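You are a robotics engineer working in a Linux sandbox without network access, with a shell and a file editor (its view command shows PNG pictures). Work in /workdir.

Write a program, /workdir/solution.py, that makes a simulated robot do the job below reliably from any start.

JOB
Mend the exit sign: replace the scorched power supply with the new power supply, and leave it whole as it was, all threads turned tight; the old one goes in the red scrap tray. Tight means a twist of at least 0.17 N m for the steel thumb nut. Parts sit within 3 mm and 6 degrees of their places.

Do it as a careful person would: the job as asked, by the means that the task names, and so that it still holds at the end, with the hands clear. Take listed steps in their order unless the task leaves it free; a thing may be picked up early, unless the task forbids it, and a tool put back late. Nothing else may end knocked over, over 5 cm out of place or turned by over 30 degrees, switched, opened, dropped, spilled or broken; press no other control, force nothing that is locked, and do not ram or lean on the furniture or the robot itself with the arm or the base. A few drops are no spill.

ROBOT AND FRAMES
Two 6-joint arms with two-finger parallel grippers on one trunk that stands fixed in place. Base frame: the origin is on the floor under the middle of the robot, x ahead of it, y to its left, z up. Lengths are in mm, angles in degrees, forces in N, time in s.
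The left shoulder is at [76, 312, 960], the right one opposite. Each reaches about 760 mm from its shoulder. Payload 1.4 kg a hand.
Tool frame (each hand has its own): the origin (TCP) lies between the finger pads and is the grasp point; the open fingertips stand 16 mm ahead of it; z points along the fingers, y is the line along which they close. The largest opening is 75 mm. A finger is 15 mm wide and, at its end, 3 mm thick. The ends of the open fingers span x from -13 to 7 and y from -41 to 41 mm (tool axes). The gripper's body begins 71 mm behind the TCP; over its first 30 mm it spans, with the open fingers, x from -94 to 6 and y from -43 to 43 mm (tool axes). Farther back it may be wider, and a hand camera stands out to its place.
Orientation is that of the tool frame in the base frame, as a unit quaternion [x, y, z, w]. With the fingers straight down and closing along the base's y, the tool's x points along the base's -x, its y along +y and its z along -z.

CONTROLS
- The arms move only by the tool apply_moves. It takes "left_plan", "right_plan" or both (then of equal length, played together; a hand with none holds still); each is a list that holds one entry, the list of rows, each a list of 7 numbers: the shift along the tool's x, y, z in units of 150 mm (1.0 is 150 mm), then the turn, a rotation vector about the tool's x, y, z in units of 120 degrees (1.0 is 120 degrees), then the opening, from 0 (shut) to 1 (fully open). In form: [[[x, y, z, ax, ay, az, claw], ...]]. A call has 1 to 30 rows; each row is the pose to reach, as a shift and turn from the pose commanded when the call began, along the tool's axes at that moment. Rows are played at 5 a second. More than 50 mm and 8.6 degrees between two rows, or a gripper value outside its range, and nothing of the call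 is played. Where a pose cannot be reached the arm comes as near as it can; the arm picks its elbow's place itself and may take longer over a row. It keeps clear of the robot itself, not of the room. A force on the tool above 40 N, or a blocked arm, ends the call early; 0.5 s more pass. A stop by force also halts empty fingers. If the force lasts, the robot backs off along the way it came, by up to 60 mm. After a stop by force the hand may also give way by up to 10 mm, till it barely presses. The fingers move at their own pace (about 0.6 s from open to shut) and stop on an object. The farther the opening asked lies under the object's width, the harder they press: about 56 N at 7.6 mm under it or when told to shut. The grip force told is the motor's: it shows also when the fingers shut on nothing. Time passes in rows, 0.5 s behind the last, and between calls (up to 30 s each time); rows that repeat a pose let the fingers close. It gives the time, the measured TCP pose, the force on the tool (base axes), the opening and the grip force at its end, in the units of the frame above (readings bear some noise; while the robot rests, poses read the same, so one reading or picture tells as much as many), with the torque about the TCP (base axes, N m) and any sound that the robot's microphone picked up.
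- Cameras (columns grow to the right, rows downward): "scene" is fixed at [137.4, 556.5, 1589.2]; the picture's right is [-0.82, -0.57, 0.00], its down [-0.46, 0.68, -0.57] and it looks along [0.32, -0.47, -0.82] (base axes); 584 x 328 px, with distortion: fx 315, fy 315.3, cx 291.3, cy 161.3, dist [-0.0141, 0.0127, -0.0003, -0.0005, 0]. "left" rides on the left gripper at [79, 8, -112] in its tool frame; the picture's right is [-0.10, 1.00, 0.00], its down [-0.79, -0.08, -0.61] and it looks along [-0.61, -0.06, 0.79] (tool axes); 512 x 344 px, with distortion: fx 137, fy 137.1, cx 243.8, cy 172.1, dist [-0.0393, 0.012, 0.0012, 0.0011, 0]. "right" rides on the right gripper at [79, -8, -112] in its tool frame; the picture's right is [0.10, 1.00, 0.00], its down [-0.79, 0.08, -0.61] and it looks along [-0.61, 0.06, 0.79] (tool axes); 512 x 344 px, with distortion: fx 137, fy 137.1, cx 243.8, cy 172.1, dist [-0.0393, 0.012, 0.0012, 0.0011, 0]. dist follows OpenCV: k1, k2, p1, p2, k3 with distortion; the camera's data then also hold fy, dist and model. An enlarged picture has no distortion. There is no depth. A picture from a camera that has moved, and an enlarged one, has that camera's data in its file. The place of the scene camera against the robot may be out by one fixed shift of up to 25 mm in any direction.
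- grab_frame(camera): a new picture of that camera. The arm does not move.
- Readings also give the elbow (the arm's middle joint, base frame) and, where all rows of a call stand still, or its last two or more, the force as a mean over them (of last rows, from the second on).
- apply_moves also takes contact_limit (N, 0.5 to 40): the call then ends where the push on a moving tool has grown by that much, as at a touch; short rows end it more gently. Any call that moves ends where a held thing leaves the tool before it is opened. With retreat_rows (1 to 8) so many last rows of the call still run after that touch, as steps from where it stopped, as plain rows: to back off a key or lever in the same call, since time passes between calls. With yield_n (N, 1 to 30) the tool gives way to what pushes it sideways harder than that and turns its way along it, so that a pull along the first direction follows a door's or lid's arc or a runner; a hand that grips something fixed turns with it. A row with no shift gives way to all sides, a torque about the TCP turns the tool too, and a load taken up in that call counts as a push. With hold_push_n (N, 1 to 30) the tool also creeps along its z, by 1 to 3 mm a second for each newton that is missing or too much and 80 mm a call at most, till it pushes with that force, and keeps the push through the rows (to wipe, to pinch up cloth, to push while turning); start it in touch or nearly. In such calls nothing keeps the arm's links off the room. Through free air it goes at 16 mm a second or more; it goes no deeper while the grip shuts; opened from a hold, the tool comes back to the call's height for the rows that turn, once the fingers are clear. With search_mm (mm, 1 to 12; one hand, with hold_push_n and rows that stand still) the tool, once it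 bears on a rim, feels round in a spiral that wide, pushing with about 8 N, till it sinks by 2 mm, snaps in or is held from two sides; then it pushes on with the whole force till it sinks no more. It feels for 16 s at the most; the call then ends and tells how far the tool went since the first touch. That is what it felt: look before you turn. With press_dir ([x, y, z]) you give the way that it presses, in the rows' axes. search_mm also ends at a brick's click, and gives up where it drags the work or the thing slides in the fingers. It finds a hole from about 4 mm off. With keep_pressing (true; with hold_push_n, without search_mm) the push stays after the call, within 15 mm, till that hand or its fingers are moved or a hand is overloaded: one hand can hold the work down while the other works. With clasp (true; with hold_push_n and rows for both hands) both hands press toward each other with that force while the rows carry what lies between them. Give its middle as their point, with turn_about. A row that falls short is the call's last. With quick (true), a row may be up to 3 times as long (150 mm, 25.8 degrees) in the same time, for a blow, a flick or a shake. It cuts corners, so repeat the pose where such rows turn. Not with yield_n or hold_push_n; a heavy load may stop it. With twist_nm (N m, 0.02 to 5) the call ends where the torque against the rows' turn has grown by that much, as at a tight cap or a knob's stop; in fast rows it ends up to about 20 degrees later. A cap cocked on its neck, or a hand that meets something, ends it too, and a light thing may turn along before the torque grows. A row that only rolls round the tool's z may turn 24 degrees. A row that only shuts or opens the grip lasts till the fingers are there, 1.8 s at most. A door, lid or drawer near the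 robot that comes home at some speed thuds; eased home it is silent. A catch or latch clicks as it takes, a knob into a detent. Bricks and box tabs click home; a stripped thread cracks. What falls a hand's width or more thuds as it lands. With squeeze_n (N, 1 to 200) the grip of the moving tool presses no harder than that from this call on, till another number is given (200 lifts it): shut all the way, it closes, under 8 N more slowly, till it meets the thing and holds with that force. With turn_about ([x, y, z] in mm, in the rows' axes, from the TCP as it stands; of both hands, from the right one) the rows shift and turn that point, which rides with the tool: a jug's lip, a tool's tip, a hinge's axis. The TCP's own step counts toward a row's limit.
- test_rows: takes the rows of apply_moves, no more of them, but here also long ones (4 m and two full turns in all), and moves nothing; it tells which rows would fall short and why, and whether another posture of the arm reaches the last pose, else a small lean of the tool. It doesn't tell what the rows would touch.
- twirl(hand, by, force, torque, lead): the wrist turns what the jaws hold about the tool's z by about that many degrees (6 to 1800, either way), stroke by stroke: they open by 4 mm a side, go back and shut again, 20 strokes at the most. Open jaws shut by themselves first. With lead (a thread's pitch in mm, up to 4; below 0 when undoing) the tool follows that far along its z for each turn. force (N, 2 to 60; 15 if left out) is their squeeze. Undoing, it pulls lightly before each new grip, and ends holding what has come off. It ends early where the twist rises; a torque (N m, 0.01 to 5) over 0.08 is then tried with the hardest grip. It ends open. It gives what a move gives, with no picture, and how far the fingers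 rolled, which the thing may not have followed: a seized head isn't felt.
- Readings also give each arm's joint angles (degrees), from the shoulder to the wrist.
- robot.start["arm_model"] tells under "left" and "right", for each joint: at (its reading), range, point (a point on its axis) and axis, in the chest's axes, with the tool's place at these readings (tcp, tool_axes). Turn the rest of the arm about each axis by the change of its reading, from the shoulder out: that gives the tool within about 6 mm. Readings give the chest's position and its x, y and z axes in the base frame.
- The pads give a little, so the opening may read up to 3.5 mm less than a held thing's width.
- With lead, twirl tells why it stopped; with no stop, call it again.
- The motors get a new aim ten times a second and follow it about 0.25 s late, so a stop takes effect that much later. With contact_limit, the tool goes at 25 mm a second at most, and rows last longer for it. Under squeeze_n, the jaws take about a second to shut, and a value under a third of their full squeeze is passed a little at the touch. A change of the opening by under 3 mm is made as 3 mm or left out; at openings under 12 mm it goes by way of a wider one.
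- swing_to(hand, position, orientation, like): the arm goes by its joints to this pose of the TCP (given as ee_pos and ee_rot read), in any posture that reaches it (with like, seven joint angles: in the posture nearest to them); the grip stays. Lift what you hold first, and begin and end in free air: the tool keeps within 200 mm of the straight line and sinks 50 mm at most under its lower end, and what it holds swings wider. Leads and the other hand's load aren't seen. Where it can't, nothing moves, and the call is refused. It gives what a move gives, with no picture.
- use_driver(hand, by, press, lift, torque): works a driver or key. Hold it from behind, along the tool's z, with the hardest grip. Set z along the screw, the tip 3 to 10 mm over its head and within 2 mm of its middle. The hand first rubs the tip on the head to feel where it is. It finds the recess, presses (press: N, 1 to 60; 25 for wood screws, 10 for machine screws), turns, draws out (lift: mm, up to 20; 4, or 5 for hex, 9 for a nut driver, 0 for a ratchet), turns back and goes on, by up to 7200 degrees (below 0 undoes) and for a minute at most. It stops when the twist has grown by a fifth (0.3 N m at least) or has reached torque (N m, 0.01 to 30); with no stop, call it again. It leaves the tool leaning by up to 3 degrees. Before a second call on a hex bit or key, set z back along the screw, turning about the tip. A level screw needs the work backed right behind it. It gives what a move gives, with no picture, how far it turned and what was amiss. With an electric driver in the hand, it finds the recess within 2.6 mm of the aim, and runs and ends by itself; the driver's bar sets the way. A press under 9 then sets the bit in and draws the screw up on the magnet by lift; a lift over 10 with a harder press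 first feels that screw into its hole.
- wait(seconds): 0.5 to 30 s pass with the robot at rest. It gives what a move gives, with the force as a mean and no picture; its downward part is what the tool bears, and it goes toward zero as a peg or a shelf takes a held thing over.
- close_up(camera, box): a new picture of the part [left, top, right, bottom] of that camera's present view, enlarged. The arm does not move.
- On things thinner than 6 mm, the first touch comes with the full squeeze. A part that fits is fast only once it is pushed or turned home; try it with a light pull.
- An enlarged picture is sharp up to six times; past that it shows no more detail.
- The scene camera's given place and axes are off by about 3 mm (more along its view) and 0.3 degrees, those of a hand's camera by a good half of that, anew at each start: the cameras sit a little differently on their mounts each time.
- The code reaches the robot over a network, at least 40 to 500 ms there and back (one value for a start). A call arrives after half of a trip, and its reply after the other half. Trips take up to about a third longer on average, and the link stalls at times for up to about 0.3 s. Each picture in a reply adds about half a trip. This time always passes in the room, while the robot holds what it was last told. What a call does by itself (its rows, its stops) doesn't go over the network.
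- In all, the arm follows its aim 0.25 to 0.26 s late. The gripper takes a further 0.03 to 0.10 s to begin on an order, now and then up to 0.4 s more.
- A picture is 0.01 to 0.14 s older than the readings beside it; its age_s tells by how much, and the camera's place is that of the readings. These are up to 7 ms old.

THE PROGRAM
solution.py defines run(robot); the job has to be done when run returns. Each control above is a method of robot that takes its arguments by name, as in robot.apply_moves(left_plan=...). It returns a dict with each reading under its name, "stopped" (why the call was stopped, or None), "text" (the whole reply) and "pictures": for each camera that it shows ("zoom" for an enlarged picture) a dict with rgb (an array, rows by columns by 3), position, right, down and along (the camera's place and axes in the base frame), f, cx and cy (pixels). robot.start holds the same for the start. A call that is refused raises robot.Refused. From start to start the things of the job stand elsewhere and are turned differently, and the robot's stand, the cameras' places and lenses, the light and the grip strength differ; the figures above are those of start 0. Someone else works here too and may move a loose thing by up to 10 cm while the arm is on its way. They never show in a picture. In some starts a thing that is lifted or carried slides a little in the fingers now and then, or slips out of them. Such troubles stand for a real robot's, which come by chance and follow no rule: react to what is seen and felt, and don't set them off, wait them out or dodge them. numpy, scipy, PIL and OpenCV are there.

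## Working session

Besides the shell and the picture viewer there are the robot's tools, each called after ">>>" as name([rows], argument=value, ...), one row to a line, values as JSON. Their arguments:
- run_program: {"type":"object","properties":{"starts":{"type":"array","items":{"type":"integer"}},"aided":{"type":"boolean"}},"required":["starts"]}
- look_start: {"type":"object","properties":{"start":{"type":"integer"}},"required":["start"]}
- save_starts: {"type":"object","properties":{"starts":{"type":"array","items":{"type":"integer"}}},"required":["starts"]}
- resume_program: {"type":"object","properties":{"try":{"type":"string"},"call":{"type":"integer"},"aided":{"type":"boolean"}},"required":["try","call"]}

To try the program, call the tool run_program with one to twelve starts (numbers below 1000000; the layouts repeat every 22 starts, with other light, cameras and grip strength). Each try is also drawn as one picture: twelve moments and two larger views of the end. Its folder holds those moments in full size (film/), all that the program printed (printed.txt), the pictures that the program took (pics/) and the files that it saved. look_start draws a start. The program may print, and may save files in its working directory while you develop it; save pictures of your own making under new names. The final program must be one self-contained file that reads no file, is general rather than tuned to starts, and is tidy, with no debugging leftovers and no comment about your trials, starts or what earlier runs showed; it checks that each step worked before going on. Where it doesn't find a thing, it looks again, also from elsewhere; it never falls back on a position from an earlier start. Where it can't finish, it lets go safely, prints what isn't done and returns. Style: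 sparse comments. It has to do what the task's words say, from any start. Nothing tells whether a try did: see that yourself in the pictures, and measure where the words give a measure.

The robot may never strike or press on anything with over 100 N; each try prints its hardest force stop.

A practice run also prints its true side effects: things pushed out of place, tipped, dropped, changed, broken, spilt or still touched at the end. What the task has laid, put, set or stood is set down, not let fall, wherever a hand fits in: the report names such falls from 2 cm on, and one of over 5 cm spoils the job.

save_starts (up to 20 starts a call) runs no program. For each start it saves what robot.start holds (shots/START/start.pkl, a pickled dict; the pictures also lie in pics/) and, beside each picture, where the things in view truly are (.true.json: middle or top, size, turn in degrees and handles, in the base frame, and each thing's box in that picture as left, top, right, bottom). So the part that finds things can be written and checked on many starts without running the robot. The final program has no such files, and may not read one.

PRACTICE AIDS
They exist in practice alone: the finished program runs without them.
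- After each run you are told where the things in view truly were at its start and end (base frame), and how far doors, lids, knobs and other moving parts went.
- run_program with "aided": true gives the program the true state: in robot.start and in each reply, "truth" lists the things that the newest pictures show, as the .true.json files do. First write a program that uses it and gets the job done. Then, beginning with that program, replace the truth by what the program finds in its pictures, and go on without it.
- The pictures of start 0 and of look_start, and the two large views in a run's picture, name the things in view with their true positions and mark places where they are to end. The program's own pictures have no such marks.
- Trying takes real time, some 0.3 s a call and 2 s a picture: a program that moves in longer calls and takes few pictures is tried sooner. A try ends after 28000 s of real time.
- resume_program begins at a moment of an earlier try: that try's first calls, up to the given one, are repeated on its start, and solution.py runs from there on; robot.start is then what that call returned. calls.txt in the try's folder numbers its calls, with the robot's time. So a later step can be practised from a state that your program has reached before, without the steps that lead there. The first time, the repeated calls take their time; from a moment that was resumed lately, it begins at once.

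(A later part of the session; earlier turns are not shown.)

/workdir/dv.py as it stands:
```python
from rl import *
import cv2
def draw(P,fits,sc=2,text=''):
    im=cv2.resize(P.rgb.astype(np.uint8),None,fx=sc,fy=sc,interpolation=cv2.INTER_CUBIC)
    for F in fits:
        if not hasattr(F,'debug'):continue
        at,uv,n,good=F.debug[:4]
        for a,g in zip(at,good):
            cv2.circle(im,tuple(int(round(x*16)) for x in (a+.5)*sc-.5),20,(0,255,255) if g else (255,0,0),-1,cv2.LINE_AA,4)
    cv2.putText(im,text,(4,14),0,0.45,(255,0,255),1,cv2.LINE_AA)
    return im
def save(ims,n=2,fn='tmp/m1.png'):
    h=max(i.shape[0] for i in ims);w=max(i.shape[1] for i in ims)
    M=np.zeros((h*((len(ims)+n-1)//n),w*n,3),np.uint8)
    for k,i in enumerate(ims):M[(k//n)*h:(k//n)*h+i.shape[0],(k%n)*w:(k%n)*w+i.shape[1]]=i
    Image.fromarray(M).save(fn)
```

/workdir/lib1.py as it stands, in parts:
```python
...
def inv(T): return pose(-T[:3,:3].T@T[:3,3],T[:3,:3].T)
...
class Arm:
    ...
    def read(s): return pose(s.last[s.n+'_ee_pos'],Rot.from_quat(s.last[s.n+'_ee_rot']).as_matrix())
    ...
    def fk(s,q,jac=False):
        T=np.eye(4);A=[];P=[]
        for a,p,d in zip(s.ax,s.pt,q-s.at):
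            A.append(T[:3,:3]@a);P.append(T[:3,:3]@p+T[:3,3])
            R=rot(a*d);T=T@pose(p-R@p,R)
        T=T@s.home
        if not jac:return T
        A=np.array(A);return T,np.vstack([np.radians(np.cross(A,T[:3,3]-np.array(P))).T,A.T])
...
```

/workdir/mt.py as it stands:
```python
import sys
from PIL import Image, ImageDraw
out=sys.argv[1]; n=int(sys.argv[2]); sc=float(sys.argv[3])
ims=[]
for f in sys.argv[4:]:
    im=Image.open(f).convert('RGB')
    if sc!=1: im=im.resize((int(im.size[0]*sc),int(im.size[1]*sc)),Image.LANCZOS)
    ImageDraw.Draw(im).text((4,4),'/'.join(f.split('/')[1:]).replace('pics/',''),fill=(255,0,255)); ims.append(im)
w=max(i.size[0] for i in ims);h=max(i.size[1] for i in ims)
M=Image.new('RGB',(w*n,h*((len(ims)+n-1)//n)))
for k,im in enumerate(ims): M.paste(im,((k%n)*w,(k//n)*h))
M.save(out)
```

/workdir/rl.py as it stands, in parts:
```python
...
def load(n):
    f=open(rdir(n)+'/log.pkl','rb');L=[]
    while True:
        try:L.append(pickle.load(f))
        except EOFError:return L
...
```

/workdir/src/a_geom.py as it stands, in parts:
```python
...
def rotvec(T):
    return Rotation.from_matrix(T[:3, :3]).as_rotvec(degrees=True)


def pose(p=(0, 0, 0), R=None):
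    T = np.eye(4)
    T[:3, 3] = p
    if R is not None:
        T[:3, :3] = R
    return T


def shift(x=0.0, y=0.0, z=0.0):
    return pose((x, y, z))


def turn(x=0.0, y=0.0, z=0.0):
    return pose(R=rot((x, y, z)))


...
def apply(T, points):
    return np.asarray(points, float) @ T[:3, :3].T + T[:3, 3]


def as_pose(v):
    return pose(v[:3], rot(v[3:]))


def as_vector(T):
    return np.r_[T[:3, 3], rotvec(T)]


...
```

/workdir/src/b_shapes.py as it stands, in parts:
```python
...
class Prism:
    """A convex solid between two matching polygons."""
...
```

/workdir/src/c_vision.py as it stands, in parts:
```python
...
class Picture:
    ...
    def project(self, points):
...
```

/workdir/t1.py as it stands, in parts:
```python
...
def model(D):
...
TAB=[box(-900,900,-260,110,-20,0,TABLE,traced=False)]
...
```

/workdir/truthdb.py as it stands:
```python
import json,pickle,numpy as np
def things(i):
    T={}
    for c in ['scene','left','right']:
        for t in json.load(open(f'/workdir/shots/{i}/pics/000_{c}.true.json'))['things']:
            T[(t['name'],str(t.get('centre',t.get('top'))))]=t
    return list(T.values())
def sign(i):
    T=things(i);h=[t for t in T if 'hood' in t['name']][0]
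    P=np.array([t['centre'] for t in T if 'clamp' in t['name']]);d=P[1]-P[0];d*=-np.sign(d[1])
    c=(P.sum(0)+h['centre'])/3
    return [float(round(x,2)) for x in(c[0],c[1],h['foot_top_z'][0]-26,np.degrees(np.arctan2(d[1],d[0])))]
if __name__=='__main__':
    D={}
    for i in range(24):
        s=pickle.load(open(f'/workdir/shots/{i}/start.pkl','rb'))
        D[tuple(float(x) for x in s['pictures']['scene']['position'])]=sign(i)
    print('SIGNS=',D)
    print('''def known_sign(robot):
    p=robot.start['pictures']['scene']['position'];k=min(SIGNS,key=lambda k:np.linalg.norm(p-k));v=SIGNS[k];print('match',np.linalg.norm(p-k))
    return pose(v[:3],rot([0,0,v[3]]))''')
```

>>> run_program(starts=[3,4,5,9,11,17])

```text
start 3: the program ran to its end; ended at 37 s after 33 calls; force stops 0; side effects: none; picture: runs/009_start3/film.png
truly, at the start (base frame, mm): green sign hood middle [484.0, 106.0, 790.0], turned -83.0 degrees; black end clamp middle [470.0, 233.0, 793.0], turned -83.0 degrees; black end clamp middle [499.0, -21.0, 793.0], turned 97.0 degrees; new power supply middle [465.0, 407.0, 758.0], turned 77.0 degrees; steel thumb nut middle [469.0, 239.0, 821.0], turned -83.0 degrees; steel thumb nut middle [500.0, -27.0, 821.0], turned -83.0 degrees; scrap tray top [601.0, -185.0, 750.0], turned -77.0 degrees; blue plug lead middle [315.0, 522.0, 749.0]; blue barrel plug middle [405.0, 499.0, 753.0], turned -83.0 degrees; red plug lead middle [302.0, 636.0, 749.0]; blue barrel plug middle [397.0, 565.0, 753.0], turned -83.0 degrees; red barrel plug middle [392.0, 613.0, 753.0], turned -83.0 degrees; red barrel plug middle [384.0, 679.0, 753.0], turned -83.0 degrees; red scrap tray middle [601.0, -185.0, 761.0], turned -77.0 degrees
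truly, at the end (base frame, mm): green sign hood middle [484.0, 106.0, 790.0], turned -83.0 degrees; black end clamp middle [470.0, 233.0, 793.0], turned -83.0 degrees; black end clamp middle [499.0, -21.0, 793.0], turned 97.0 degrees; new power supply middle [465.0, 407.0, 758.0], turned 77.0 degrees; steel thumb nut middle [469.0, 239.0, 821.0], turned -83.0 degrees; steel thumb nut middle [500.0, -27.0, 821.0], turned -83.0 degrees; scrap tray top [601.0, -185.0, 750.0], turned -77.0 degrees; exit sign leaflet middle [633.0, 208.0, 895.0], turned -84.0 degrees; red scrap tray middle [601.0, -185.0, 761.0], turned -77.0 degrees

start 4: the program ran to its end; ended at 27 s after 24 calls; force stops 0; side effects: none; picture: runs/009_start4/film.png
truly, at the start (base frame, mm): green sign hood middle [509.0, -24.0, 782.0], turned -93.0 degrees; black end clamp middle [515.0, 104.0, 784.0], turned -93.0 degrees; black end clamp middle [503.0, -152.0, 784.0], turned 87.0 degrees; new power supply middle [407.0, 283.0, 750.0], turned 23.0 degrees; steel thumb nut middle [515.0, 110.0, 812.0], turned -93.0 degrees; steel thumb nut middle [502.0, -158.0, 812.0], turned -93.0 degrees; scrap tray top [451.0, -343.0, 742.0], turned -62.0 degrees; blue plug lead middle [410.0, 414.0, 741.0]; red plug lead middle [415.0, 529.0, 741.0]; red scrap tray middle [451.0, -343.0, 753.0], turned -62.0 degrees; blue barrel plug middle [498.0, 443.0, 745.0], turned -93.0 degrees; blue barrel plug middle [495.0, 377.0, 745.0], turned -93.0 degrees; red barrel plug middle [500.0, 491.0, 745.0], turned -93.0 degrees; exit sign leaflet middle [629.0, -137.0, 887.0], turned -91.0 degrees; red barrel plug middle [503.0, 557.0, 745.0], turned -93.0 degrees
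truly, at the end (base frame, mm): green sign hood middle [509.0, -24.0, 782.0], turned -93.0 degrees; black end clamp middle [515.0, 104.0, 784.0], turned -93.0 degrees; black end clamp middle [503.0, -152.0, 784.0], turned 87.0 degrees; new power supply middle [407.0, 283.0, 750.0], turned 23.0 degrees; steel thumb nut middle [515.0, 110.0, 812.0], turned -93.0 degrees; steel thumb nut middle [502.0, -158.0, 812.0], turned -93.0 degrees; scrap tray top [451.0, -343.0, 742.0], turned -62.0 degrees; blue plug lead middle [410.0, 414.0, 741.0]; red scrap tray middle [451.0, -343.0, 753.0], turned -62.0 degrees; blue barrel plug middle [495.0, 377.0, 745.0], turned -93.0 degrees; blue barrel plug middle [498.0, 443.0, 745.0], turned -93.0 degrees; red plug lead middle [415.0, 529.0, 741.0]; red barrel plug middle [500.0, 491.0, 745.0], turned -93.0 degrees; exit sign leaflet middle [629.0, -137.0, 887.0], turned -91.0 degrees; red barrel plug middle [503.0, 557.0, 745.0], turned -93.0 degrees

start 5: the program ran to its end; ended at 24 s after 24 calls; force stops 0; side effects: none; picture: runs/009_start5/film.png
truly, at the start (base frame, mm): green sign hood middle [508.0, -51.0, 785.0], turned -92.0 degrees; black end clamp middle [512.0, 77.0, 787.0], turned -92.0 degrees; black end clamp middle [504.0, -179.0, 787.0], turned 88.0 degrees; new power supply middle [570.0, 222.0, 753.0], turned 94.0 degrees; steel thumb nut middle [512.0, 83.0, 815.0], turned -92.0 degrees; steel thumb nut middle [504.0, -185.0, 815.0], turned -92.0 degrees; scrap tray top [406.0, -345.0, 745.0], turned -120.0 degrees; blue plug lead middle [401.0, 385.0, 744.0]; red plug lead middle [404.0, 500.0, 744.0]; blue barrel plug middle [489.0, 415.0, 748.0], turned -92.0 degrees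; red barrel plug middle [490.0, 464.0, 748.0], turned -92.0 degrees; blue barrel plug middle [487.0, 349.0, 748.0], turned -92.0 degrees; red scrap tray middle [406.0, -345.0, 756.0], turned -120.0 degrees; red barrel plug middle [492.0, 530.0, 748.0], turned -92.0 degrees
truly, at the end (base frame, mm): green sign hood middle [508.0, -51.0, 785.0], turned -92.0 degrees; black end clamp middle [512.0, 77.0, 787.0], turned -92.0 degrees; black end clamp middle [504.0, -179.0, 787.0], turned 88.0 degrees; new power supply middle [570.0, 222.0, 753.0], turned 94.0 degrees; steel thumb nut middle [512.0, 83.0, 815.0], turned -92.0 degrees; steel thumb nut middle [504.0, -185.0, 815.0], turned -92.0 degrees; scrap tray top [406.0, -345.0, 745.0], turned -120.0 degrees; red scrap tray middle [406.0, -345.0, 756.0], turned -120.0 degrees; blue plug lead middle [401.0, 385.0, 744.0]; blue barrel plug middle [487.0, 349.0, 748.0], turned -92.0 degrees; blue barrel plug middle [489.0, 415.0, 748.0], turned -92.0 degrees; red plug lead middle [404.0, 500.0, 744.0]; red barrel plug middle [490.0, 464.0, 748.0], turned -92.0 degrees; red barrel plug middle [492.0, 530.0, 748.0], turned -92.0 degrees; exit sign leaflet middle [632.0, -57.0, 890.0], turned -91.0 degrees

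start 9: the program ran to its end; ended at 23 s after 24 calls; force stops 0; side effects: none; picture: runs/009_start9/film.png
truly, at the start (base frame, mm): green sign hood middle [479.0, -38.0, 782.0], turned -91.0 degrees; black end clamp middle [480.0, 90.0, 784.0], turned -91.0 degrees; black end clamp middle [478.0, -166.0, 784.0], turned 89.0 degrees; new power supply middle [557.0, 268.0, 750.0], turned -59.0 degrees; steel thumb nut middle [481.0, 96.0, 812.0], turned -91.0 degrees; steel thumb nut middle [478.0, -172.0, 812.0], turned -91.0 degrees; scrap tray top [425.0, -353.0, 742.0], turned -77.0 degrees; blue plug lead middle [364.0, 396.0, 741.0]; red plug lead middle [365.0, 511.0, 741.0]; blue barrel plug middle [451.0, 428.0, 745.0], turned -91.0 degrees; red barrel plug middle [451.0, 477.0, 745.0], turned -91.0 degrees; blue barrel plug middle [450.0, 362.0, 745.0], turned -91.0 degrees; red barrel plug middle [452.0, 543.0, 745.0], turned -91.0 degrees; red scrap tray middle [425.0, -353.0, 753.0], turned -77.0 degrees
truly, at the end (base frame, mm): green sign hood middle [479.0, -38.0, 782.0], turned -91.0 degrees; black end clamp middle [480.0, 90.0, 784.0], turned -91.0 degrees; black end clamp middle [478.0, -166.0, 784.0], turned 89.0 degrees; new power supply middle [557.0, 268.0, 750.0], turned -59.0 degrees; steel thumb nut middle [481.0, 96.0, 812.0], turned -91.0 degrees; steel thumb nut middle [478.0, -172.0, 812.0], turned -91.0 degrees; scrap tray top [425.0, -353.0, 742.0], turned -77.0 degrees; blue plug lead middle [364.0, 396.0, 741.0]; red scrap tray middle [425.0, -353.0, 753.0], turned -77.0 degrees; blue barrel plug middle [450.0, 362.0, 745.0], turned -91.0 degrees; blue barrel plug middle [451.0, 428.0, 745.0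], turned -91.0 degrees; red plug lead middle [365.0, 511.0, 741.0]; red barrel plug middle [451.0, 477.0, 745.0], turned -91.0 degrees; exit sign leaflet middle [610.0, -141.0, 887.0], turned -87.0 degrees; red barrel plug middle [452.0, 543.0, 745.0], turned -91.0 degrees

start 11: the program ran to its end; ended at 30 s after 24 calls; force stops 0; side effects: none; picture: runs/009_start11/film.png
truly, at the start (base frame, mm): green sign hood middle [480.0, 7.0, 777.0], turned -85.0 degrees; black end clamp middle [469.0, 135.0, 780.0], turned -85.0 degrees; black end clamp middle [490.0, -120.0, 780.0], turned 95.0 degrees; new power supply middle [352.0, 215.0, 745.0], turned -36.0 degrees; steel thumb nut middle [469.0, 141.0, 808.0], turned -85.0 degrees; steel thumb nut middle [491.0, -126.0, 808.0], turned -85.0 degrees; scrap tray top [461.0, -309.0, 737.0], turned -107.0 degrees; blue plug lead middle [324.0, 428.0, 736.0]; red plug lead middle [315.0, 543.0, 736.0]; blue barrel plug middle [408.0, 468.0, 740.0], turned -85.0 degrees; blue barrel plug middle [414.0, 403.0, 740.0], turned -85.0 degrees; red barrel plug middle [404.0, 517.0, 740.0], turned -85.0 degrees; red scrap tray middle [461.0, -309.0, 748.0], turned -107.0 degrees; red barrel plug middle [399.0, 583.0, 740.0], turned -85.0 degrees; exit sign leaflet middle [610.0, -77.0, 882.0], turned -85.0 degrees
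truly, at the end (base frame, mm): green sign hood middle [480.0, 7.0, 777.0], turned -85.0 degrees; black end clamp middle [469.0, 135.0, 780.0], turned -85.0 degrees; black end clamp middle [490.0, -120.0, 780.0], turned 95.0 degrees; new power supply middle [352.0, 215.0, 745.0], turned -36.0 degrees; steel thumb nut middle [469.0, 141.0, 808.0], turned -85.0 degrees; steel thumb nut middle [491.0, -126.0, 808.0], turned -85.0 degrees; scrap tray top [461.0, -309.0, 737.0], turned -107.0 degrees; blue plug lead middle [324.0, 428.0, 736.0]; red scrap tray middle [461.0, -309.0, 748.0], turned -107.0 degrees; blue barrel plug middle [414.0, 403.0, 740.0], turned -85.0 degrees; blue barrel plug middle [408.0, 468.0, 740.0], turned -85.0 degrees; red barrel plug middle [404.0, 517.0, 740.0], turned -85.0 degrees; red plug lead middle [315.0, 543.0, 736.0]; red barrel plug middle [399.0, 583.0, 740.0], turned -85.0 degrees; exit sign leaflet middle [610.0, -77.0, 882.0], turned -85.0 degrees

start 17: the program ran to its end; ended at 22 s after 24 calls; force stops 0; side effects: none; picture: runs/009_start17/film.png
truly, at the start (base frame, mm): green sign hood middle [474.0, -270.0, 787.0], turned -133.0 degrees; black end clamp middle [562.0, -177.0, 789.0], turned -133.0 degrees; black end clamp middle [386.0, -363.0, 789.0], turned 47.0 degrees; new power supply middle [495.0, -63.0, 755.0], turned -11.0 degrees; steel thumb nut middle [566.0, -172.0, 817.0], turned -133.0 degrees; steel thumb nut middle [382.0, -367.0, 817.0], turned -133.0 degrees; scrap tray top [234.0, -449.0, 747.0], turned -159.0 degrees; red scrap tray middle [234.0, -449.0, 758.0], turned -159.0 degrees; exit sign leaflet middle [606.0, -336.0, 892.0], turned -131.0 degrees
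truly, at the end (base frame, mm): green sign hood middle [474.0, -270.0, 787.0], turned -133.0 degrees; black end clamp middle [562.0, -177.0, 789.0], turned -133.0 degrees; black end clamp middle [386.0, -363.0, 789.0], turned 47.0 degrees; new power supply middle [495.0, -63.0, 755.0], turned -11.0 degrees; steel thumb nut middle [566.0, -172.0, 817.0], turned -133.0 degrees; steel thumb nut middle [382.0, -367.0, 817.0], turned -133.0 degrees; scrap tray top [234.0, -449.0, 747.0], turned -159.0 degrees; red scrap tray middle [234.0, -449.0, 758.0], turned -159.0 degrees; exit sign leaflet middle [606.0, -336.0, 892.0], turned -131.0 degrees
```

```bash
cd /workdir; python3 mt.py tmp/m1.png 3 1.15 $(ls runs/009_start3/pics/*.png | grep -v 000_ | sed -n '1p;2p;4p;6p;8,12p')
```

```text
(no output)
```

View /workdir/tmp/m1.png

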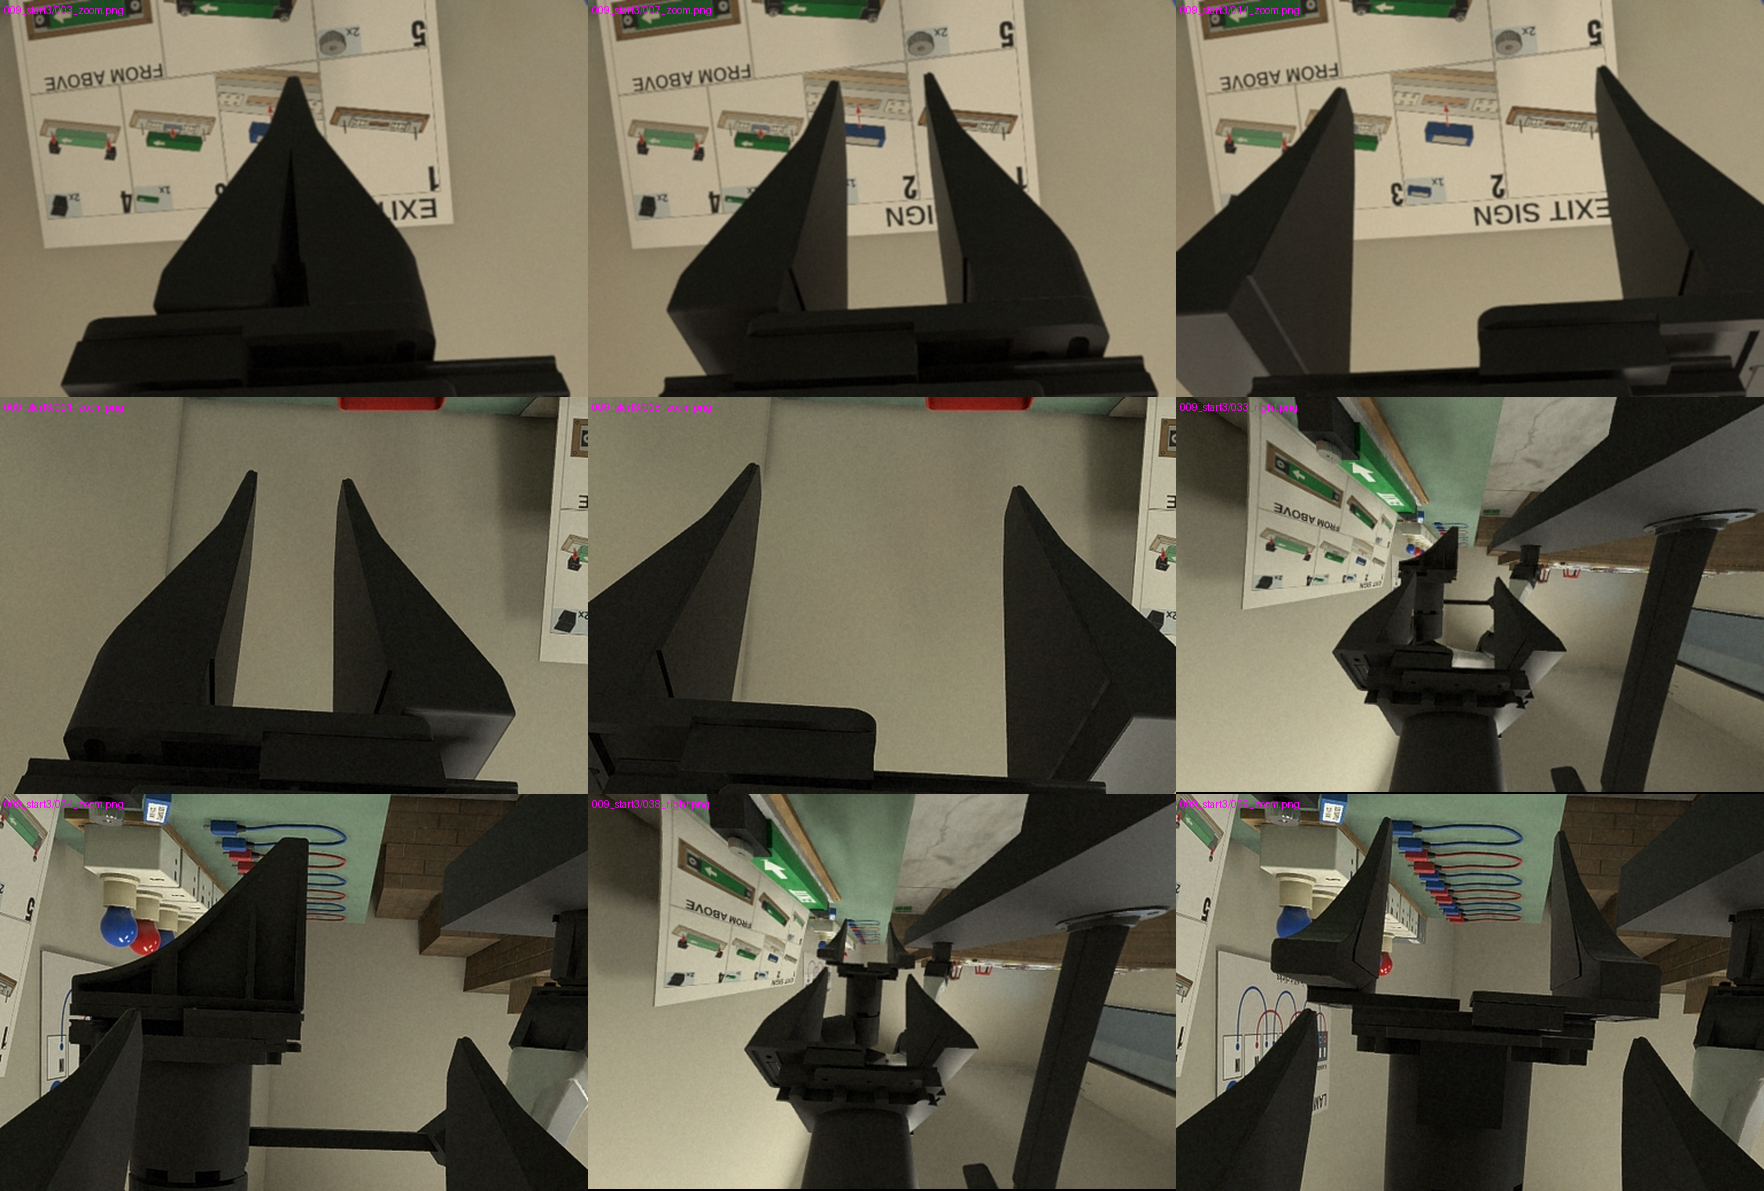

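```bash
cd /workdir
cat > cal2.py <<'E'
exec(open('t1.py').read().split("if __name__")[0])
from scipy.optimize import least_squares
Z=[16,14.5,11,-4,-8,-25,-45]
P0=np.array([[4.5,-1.5,0,2.3],[6,-5,0,2.9],[6,-10,0,3.8],[6,-26,0,7.5],[6,-30,0.2,9.5],[6,-45,1,19],[6,-64,2,29]],float)
def fingers(Q,w):
    S=[]
    for s in(-1,1):
        sec=[[(xf,s*(w/2+yi),z),(xf,s*(w/2+yo),z),(xb,s*(w/2+yo),z),(xb,s*(w/2+yi),z)] for z,(xf,xb,yi,yo) in zip(Z,Q)]
        S+=[Prism(a,b,FINGER) for a,b in zip(sec,sec[1:])]
    return S
BG=[([box(-5000,5000,-5000,5000,900,910,WHITE,traced=False)],np.eye(4))]
LOOK[WHITE]=[0.1,0.05,-0.12]
cams=[]
for st in(3,4,5,9,11,17):
    L=load(f'9_{st}');fs=sorted(glob.glob(f'runs/009_start{st}/pics/*zoom.png'));k=0
    for n,name,kw,r in L:
        if 'time' in r:last=r
        if name=='close_up':
            if k<8:
                h=kw['camera'];P=Picture(pic(fs[k]));T=pose(last[h+'_ee_pos'],Rot.from_quat(last[h+'_ee_rot']).as_matrix())
                if k%4==0:cams.append(dict(n=(st,h),M=[],pics=[]))
                cams[-1]['M'].append(inv(P.given)@T);cams[-1]['pics'].append([P,last[h+'_width'],None])
            k+=1
for c in cams:
    c['M']=c['M'][0]@as_pose(np.mean([as_vector(inv(c['M'][0])@m) for m in c['M']],0));c['d']=np.zeros(6)
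free=np.zeros(P0.shape,bool);free[:,1]=True;free[:,3]=True;free[3:,2]=True;free[0,0]=True;free[3:,0]=True
Q=P0.copy()
for it in range(5):
    for c in cams:
        for p in c['pics']:
            T=c['M']@as_pose(c['d']);p[2]=Fit(p[0],fingers(Q,p[1]),T,[2,2,2,.2,.2,.2] if it<2 else [.01]*6,BG,reaches=(16,10,6) if it<2 else (4,))
    def res(x):
        q=Q.copy();q[free]=x[:free.sum()];d=x[free.sum():].reshape(-1,6);out=[(q-P0)[free]/3,(d/[1.7,1.7,1.7,.17,.17,.17]).ravel()*3]
        for c,dd in zip(cams,d):
            T=c['M']@as_pose(dd)
            for P,w,F in c['pics']:
                V=np.array([s.corners for s in fingers(q,w)]);at,uv,n,good,err,edges,tg=F.debug;sel=np.abs(err)<5;tg=tg[sel];i=tg[:,:3].astype(int)
                X=V[i[:,0],i[:,1]]*(1-tg[:,5:])+V[i[:,0],i[:,2]]*tg[:,5:]
                out.append(((uv[sel]-P.project(apply(T,X)))*n[sel]).sum(1))
        return np.concatenate(out)
    s=least_squares(res,np.r_[Q[free],np.ravel([c['d'] for c in cams])],loss='soft_l1',max_nfev=3)
    Q[free]=s.x[:free.sum()]
    for c,d in zip(cams,s.x[free.sum():].reshape(-1,6)):c['d']=d
    print(np.median(np.abs(s.fun)),np.mean([p[2].share for c in cams for p in c['pics']]))
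print(Q.round(2).tolist())
for c in cams:print(c['n'],inv(c['M'])[:3,3],c['d'],[round(p[2].share,2) for p in c['pics']],[p[1] for p in c['pics']],c['pics'][0][0].focal)
print(np.mean([c['d'] for c in cams],0))
save([draw(p[0],[p[2]],1) for p in cams[1]['pics'][:2]+cams[4]['pics'][2:]])
E
time python3 cal2.py | sed 's/np.float64//g'
```

```text
2.7691292039681654 0.213724709433615
2.7691292039681654 0.213724709433615
2.7664319504610453 0.13313871510897324
2.7664319504610453 0.13313871510897324
2.7664319504610453 0.13313871510897324
[[4.5, -1.5, 0.0, 2.3], [6.0, -5.0, 0.0, 2.9], [6.0, -10.0, 0.0, 3.8], [6.0, -26.0, 0.0, 7.5], [6.0, -30.0, 0.2, 9.5], [6.0, -45.0, 1.0, 19.0], [6.0, -64.0, 2.0, 29.0]]
(3, 'left') [  78.76    6.76 -112.24] [0. 0. 0. 0. 0. 0.] [(0.08), (0.05), (0.05), (0.04)] [0.0, 25.0, 49.0, 75.0] [430.4 430.4]
(3, 'right') [  79.46   -7.09 -110.86] [0. 0. 0. 0. 0. 0.] [(0.08), (0.15), (0.15), (0.15)] [0.0, 25.0, 49.0, 75.0] [430.4 430.4]
(4, 'left') [  78.91    6.63 -112.15] [0. 0. 0. 0. 0. 0.] [(0.09), (0.26), (0.18), (0.19)] [0.0, 25.1, 48.8, 74.9] [430.4 430.4]
(4, 'right') [  79.23   -7.28 -111.08] [0. 0. 0. 0. 0. 0.] [(0.1), (0.31), (0.2), (0.2)] [0.0, 25.1, 48.8, 74.9] [430.4 430.4]
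(5, 'left') [  78.81    6.74 -112.28] [0. 0. 0. 0. 0. 0.] [(0.03), (0.09), (0.13), (0.14)] [0.0, 25.0, 49.0, 74.9] [430.4 430.4]
(5, 'right') [  79.47   -6.95 -111.05] [0. 0. 0. 0. 0. 0.] [(0.1), (0.28), (0.19), (0.18)] [0.0, 25.0, 49.0, 74.9] [430.4 430.4]
(9, 'left') [  78.77    6.74 -112.07] [0. 0. 0. 0. 0. 0.] [(0.1), (0.28), (0.21), (0.19)] [0.0, 25.0, 49.0, 75.0] [430.4 430.4]
(9, 'right') [  79.5   -7.1 -110.7] [0. 0. 0. 0. 0. 0.] [(0.08), (0.04), (0.04), (0.04)] [0.0, 25.0, 49.0, 75.0] [430.4 430.4]
(11, 'left') [  78.84    6.81 -112.17] [0. 0. 0. 0. 0. 0.] [(0.06), (0.11), (0.14), (0.14)] [0.0, 25.1, 48.8, 74.9] [430.4 430.4]
(11, 'right') [  79.39   -7.17 -111.01] [0. 0. 0. 0. 0. 0.] [(0.06), (0.24), (0.15), (0.16)] [0.0, 25.1, 48.8, 74.9] [430.4 430.4]
(17, 'left') [  78.67    6.93 -112.1 ] [0. 0. 0. 0. 0. 0.] [(0.07), (0.06), (0.08), (0.05)] [0.0, 24.9, 49.9, 75.1] [430.4 430.4]
(17, 'right') [  79.54   -7.5  -111.04] [0. 0. 0. 0. 0. 0.] [(0.07), (0.22), (0.18), (0.23)] [0.0, 24.9, 49.0, 75.1] [430.4 430.4]
[0. 0. 0. 0. 0. 0.]
real	0m55.077s
user	0m53.717s
sys	0m0.317s
```

View /workdir/tmp/m1.png

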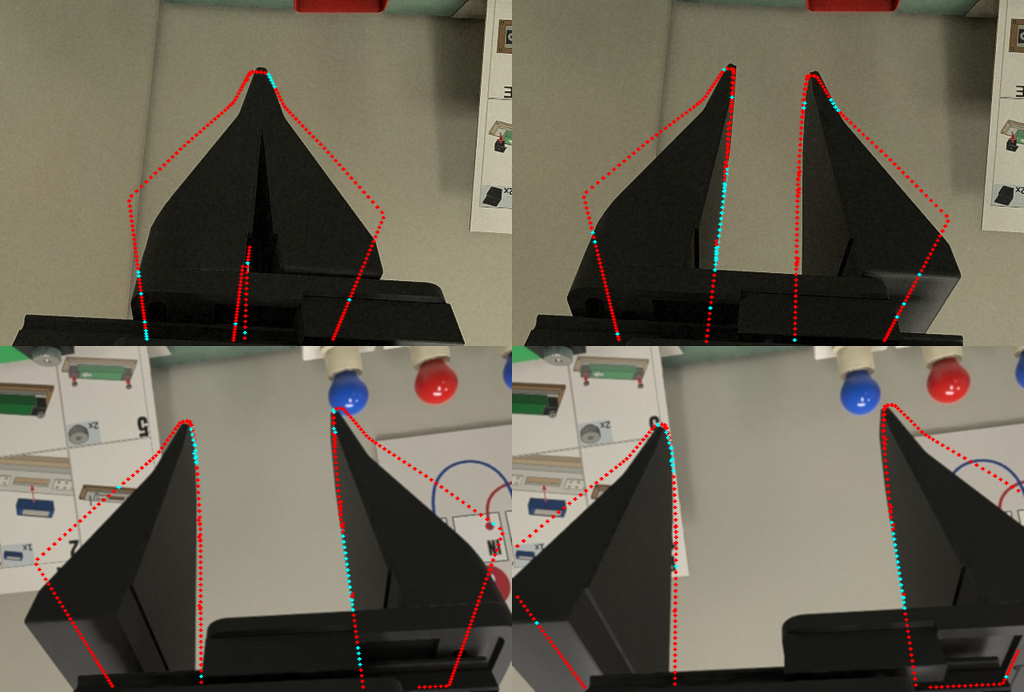

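```bash
cd /workdir; python3 - <<'E'
s=open('cal2.py').read()
s=s.replace("Z=[16,14.5,11,-4,-8,-25,-45]","Z=[16,14.5,11,-5,-9,-25,-45,-52]")
s=s.replace("[[4.5,-1.5,0,2.3],[6,-5,0,2.9],[6,-10,0,3.8],[6,-26,0,7.5],[6,-30,0.2,9.5],[6,-45,1,19],[6,-64,2,29]]","[[5,-1.5,0,1.5],[6,-5,0,2],[6,-10,0,2.8],[6,-26,0,6.5],[6,-30,0.2,8],[6,-45,1,15],[6,-64,2,23],[6,-94,2,26]]")
s=s.replace("S+=[Prism(a,b,FINGER) for a,b in zip(sec,sec[1:])]","S+=[Prism(a,b,FINGER,traced=a[0][2]>-40) for a,b in zip(sec,sec[1:])]\n        S.append(box(-94,6,s*(w/2+3),s*(w/2+27),-71,-52,FINGER,traced=False))\n    S.append(box(-94,6,-50,50,-101,-68,FINGER,traced=False))")
s=s.replace("V=np.array([s.corners for s in fingers(q,w)]);","V=V0.copy();V[:,:,1]+=np.sign(V0[:,:,1].mean(1))[:,None]*w/2;")
s=s.replace("        for c,dd in zip(cams,d):\n","        V0=np.array([s.corners for s in fingers(q,0)])\n        for c,dd in zip(cams,d):\n")
s=s.replace("    s=least_squares(res,np.r_[Q[free],np.ravel([c['d'] for c in cams])],loss='soft_l1',max_nfev=3)","""    x=np.r_[Q[free],np.ravel([c['d'] for c in cams])];r=res(x);Jm=np.array([(res(x+.01*e)-r)/.01 for e in np.eye(len(x))]).T;dx=0*x
    for _ in range(6):
        w=1/(1+((r+Jm@dx)/(2 if it<2 else 1))**2);w[:free.sum()+72]=1;dx=-np.linalg.solve((Jm.T*w)@Jm,(Jm.T*w)@r)
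    s=type('s',(),dict(x=x+dx,fun=r+Jm@dx))""")
s=s.replace("free[3:,0]=True","free[-1]=False").replace("(q-P0)[free]/3","(q-P0)[free]*1.5").replace("(d/[1.7,1.7,1.7,.17,.17,.17]).ravel()*3","(d/[1.7,1.7,1.7,.17,.17,.17]).ravel()*5")
s=s.replace("print(c['n'],inv(c['M'])[:3,3],c['d'],[round(p[2].share,2) for p in c['pics']],[p[1] for p in c['pics']],c['pics'][0][0].focal)","print(c['n'],c['d'],np.array([p[2].share for p in c['pics']]))")
open('cal2.py','w').write(s)
E
time python3 cal2.py
```

```text
0.4476409833390447 0.4899648063586885
0.4273274632827071 0.8188034801913772
0.3511790447524056 0.6963508336082169
0.3574930246879875 0.7073312187715944
0.3642365719527115 0.7063872278426961
[[2.87, -1.5, 0.0, 1.5], [6.0, -6.04, 0.0, 2.25], [6.0, -9.94, 0.0, 3.01], [6.0, -21.78, -0.15, 5.95], [6.0, -26.72, 0.51, 6.08], [6.0, -41.17, 1.4, 12.42], [6.0, -64.69, 4.5, 20.91], [6.0, -94.0, 2.0, 26.0]]
(3, 'left') [ 0.37 -2.09  0.57 -0.09 -0.    0.07] [0.11 0.86 0.92 0.91]
(3, 'right') [ 1.34  0.74  1.01 -0.01 -0.   -0.  ] [0.09 0.88 0.94 0.96]
(4, 'left') [-0.31 -0.1  -0.34  0.01 -0.01  0.02] [0.1  0.9  0.95 0.96]
(4, 'right') [-1.26  0.08  2.08  0.03 -0.01 -0.03] [0.15 0.85 0.89 0.91]
(5, 'left') [-1.51 -0.85  1.16 -0.01 -0.01  0.02] [0.11 0.88 0.94 0.92]
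(5, 'right') [ 1.6   0.39  2.56  0.05  0.02 -0.04] [0.17 0.8  0.9  0.92]
(9, 'left') [-0.96 -0.15  0.67  0.02  0.02 -0.02] [0.11 0.9  0.93 0.95]
(9, 'right') [ 2.05  2.73 -1.83  0.03 -0.01 -0.05] [0.08 0.85 0.82 0.94]
(11, 'left') [-0.67 -0.85  0.7   0.11 -0.   -0.06] [0.11 0.88 0.92 0.92]
(11, 'right') [ 2.74 -0.06  1.02  0.06  0.01 -0.03] [0.16 0.83 0.9  0.94]
(17, 'left') [ 1.11 -1.99  1.01  0.02  0.   -0.  ] [0.14 0.85 0.87 0.91]
(17, 'right') [ 1.08  0.43  1.58 -0.05 -0.    0.03] [0.17 0.87 0.88 0.92]
[ 0.46 -0.14  0.85  0.01  0.   -0.01]
real	0m9.282s
user	0m9.696s
sys	0m0.192s
```

View /workdir/tmp/m1.png

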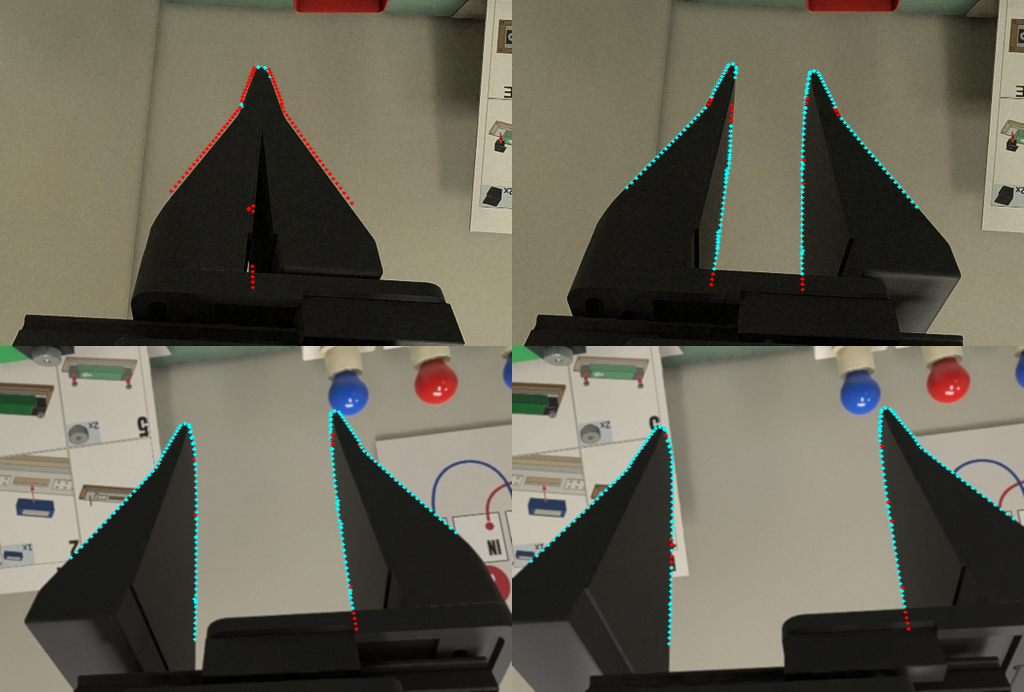

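```bash
cd /workdir; sed -i "s/^for c in cams:\$/for c in cams:\n    c['pics']=c['pics'][1:]/" cal2.py; python3 cal2.py | sed -n '5,6p;$p'
cat > cal3.py <<'E'
exec(open('t1.py').read().split("if __name__")[0])
import truthdb,lib1
from scipy.optimize import least_squares
D={'bx': 174.6, 'by': 49.52, 'bz': 12.47, 'ax': 154.85, 'ay': 33.8, 'az': 26.52, 'hx': 115, 'hy': 27.77, 'hz': 62.59, 'c0': 105.26, 'c1': 116.19, 'c2': 150.97, 'cy': 20.93, 'cz': 67.24, 'nr': 12.1, 'nz': 82.15, 'sx': 165.01, 'sy': 40.05, 'sr': 3.23, 'sz': 1, 'e0': -62.51, 'ty': 18.14, 'i0': -25.21, 'i1': -17.8, 'a0': 42.92, 'a1': 67.98, 'a2': 93.62, 'aw': 6.69, 'ah': 18.88, 'bev': 0.6, 'st': 134.05}
M=model(D)
for st in(3,8,13,18):
    v=truthdb.sign(st);S=pose(v[:3])@turn(z=v[3])
    L=load(f'8_{st}');fs=sorted(glob.glob(f'runs/008_start{st}/pics/*zoom.png'));k=0;obs={'left':[],'right':[]}
    rb=type('r',(),dict(start=L[0][3]));A={h:lib1.Arm(rb,h) for h in obs}
    for n,name,kw,r in L:
        if 'time' in r:last=r
        if name=='close_up':
            h=kw['camera'];P=Picture(pic(fs[k]));k+=1;A[h].last=last
            T0=inv(P.given)@S;piv=shift(*apply(inv(T0),[0,-10,140]))
            F=Fit(P,M,T0,[10,10,10,4,4,4],[(TAB,T0)],reaches=(30,20,12,8,4,2),pivot=piv)
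            if F.share>0.78:obs[h].append((A[h].q(),inv(A[h].read())@P.given,inv(F.T),np.array(last[h+'_elbow'])))
    for h,O in obs.items():
        a=A[h]
        def res(x,sag):
            out=[]
            for q,C,Tc,el in O:
                _,Jm=a.fk(q,True);tq=Jm[2]/8
                T=inv(S@as_pose([*x[6:9],0,0,x[9]]))@a.fk(q+x[:6]+sag*x[13:19]*tq)@shift(*x[10:13])
                Tm=Tc@inv(C);out.append(np.r_[T[:3,3]-Tm[:3,3],rotvec(T@inv(Tm))*4])
            return np.r_[np.ravel(out),x/([3]*6+[10,10,10,2]+[1.5]*3+[1]*6)]
        for sag in(0,1):
            s=least_squares(res,np.zeros(19),args=(sag,));r=s.fun[:-19].reshape(-1,6)/[1,1,1,4,4,4]
            print(st,h,len(O),'rms',r.std(0),'off',s.x[:6],'S',s.x[6:10],'sag',s.x[14:18])
E
python3 cal3.py
```

```text
0.2754988026771511 0.9128274864608917
[[2.54, -0.82, 0.0, 1.5], [6.0, -5.38, 0.0, 3.0], [6.0, -9.3, 0.0, 3.3], [6.0, -21.41, -0.1, 6.29], [6.0, -26.22, 0.51, 6.49], [6.0, -40.45, 1.39, 12.78], [6.0, -64.4, 4.37, 21.27], [6.0, -94.0, 2.0, 26.0]]
[ 0.03 -0.14  1.15  0.01  0.01 -0.01]
3 left 9 rms [0.73 0.63 0.67 0.13 0.14 0.16] off [ 0.05 -0.61  1.9  -1.19  0.33  0.22] S [-0.7  -3.26 -4.19  0.38] sag [0. 0. 0. 0.]
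3 left 9 rms [0.66 0.54 0.47 0.09 0.12 0.16] off [ 0.05 -1.62  1.69 -0.92  0.32  0.23] S [-1.05 -3.95 -2.68  0.39] sag [-0.76 -0.45 -0.37 -0.42]
3 right 9 rms [0.66 0.74 0.35 0.22 0.12 0.13] off [-0.78  0.37 -1.35  3.13 -1.35 -0.67] S [-1.48 -2.24  4.38 -0.69] sag [0. 0. 0. 0.]
3 right 9 rms [0.67 0.6  0.33 0.2  0.1  0.13] off [-0.73  0.5  -1.7   2.94 -1.31 -0.58] S [-1.74 -2.01  3.84 -0.74] sag [ 0.07 -0.61 -0.83  0.31]
8 left 7 rms [0.73 0.57 0.37 0.24 0.11 0.15] off [-1.27 -0.55  1.73  2.61 -1.31  1.9 ] S [ -3.6  -12.98  -0.21   1.01] sag [0. 0. 0. 0.]
8 left 7 rms [0.78 0.4  0.32 0.17 0.11 0.15] off [-1.24 -0.42  1.21  2.49 -1.32  1.95] S [ -3.42 -12.74  -0.85   1.03] sag [ 0.09 -0.81 -0.69 -0.41]
8 right 8 rms [1.01 0.43 0.69 0.2  0.14 0.17] off [ 0.96 -0.55  1.04 -2.14  2.53 -1.7 ] S [ 0.62  3.23 -1.71  0.46] sag [0. 0. 0. 0.]
8 right 8 rms [0.94 0.24 0.4  0.14 0.12 0.16] off [ 0.97 -1.4   0.64 -2.01  2.5  -1.7 ] S [ 1.03  2.68 -0.41  0.47] sag [-0.52 -0.82 -0.63 -0.77]
13 left 5 rms [1.08 0.86 0.91 0.05 0.15 0.19] off [ 0.2   2.09 -6.11  4.86  2.12 -4.36] S [-1.72 -4.91 11.83 -0.25] sag [0. 0. 0. 0.]
13 left 5 rms [1.09 0.85 0.86 0.04 0.12 0.19] off [ 0.19  1.47 -6.09  4.75  2.12 -4.39] S [-1.69 -4.58 10.93 -0.27] sag [-0.66  0.08 -0.39 -0.44]
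13 right 8 rms [0.63 0.18 0.3  0.14 0.11 0.14] off [-0.31 -0.91  1.06 -4.34 -1.78 -3.41] S [-8.8   8.73  0.1   0.19] sag [0. 0. 0. 0.]
13 right 8 rms [0.61 0.17 0.22 0.14 0.08 0.14] off [-0.34 -1.42  1.05 -4.17 -1.81 -3.45] S [-8.39  8.35  0.73  0.21] sag [-0.42 -0.08  0.04 -0.49]
18 left 9 rms [0.99 0.72 0.63 0.11 0.15 0.12] off [ 0.01 -0.54  1.39  1.8   1.55 -3.66] S [ -6.05 -12.51  -1.15   0.04] sag [0. 0. 0. 0.]
18 left 9 rms [0.95 0.44 0.44 0.08 0.15 0.12] off [ 0.05 -1.46  1.08  1.99  1.61 -3.56] S [ -6.06 -12.89   0.49   0.11] sag [-0.63 -0.64 -0.31  0.5 ]
18 right 10 rms [1.02 1.43 0.5  0.22 0.2  0.15] off [ 0.22  0.61 -3.14  5.25  1.58  0.31] S [ 0.63 -3.55 11.64 -0.82] sag [0. 0. 0. 0.]
18 right 10 rms [1.03 1.37 0.49 0.23 0.17 0.15] off [ 0.28  1.3  -3.38  4.98  1.64  0.44] S [-0.06 -2.87  9.87 -0.89] sag [ 0.35 -0.19 -0.82  0.59]
```

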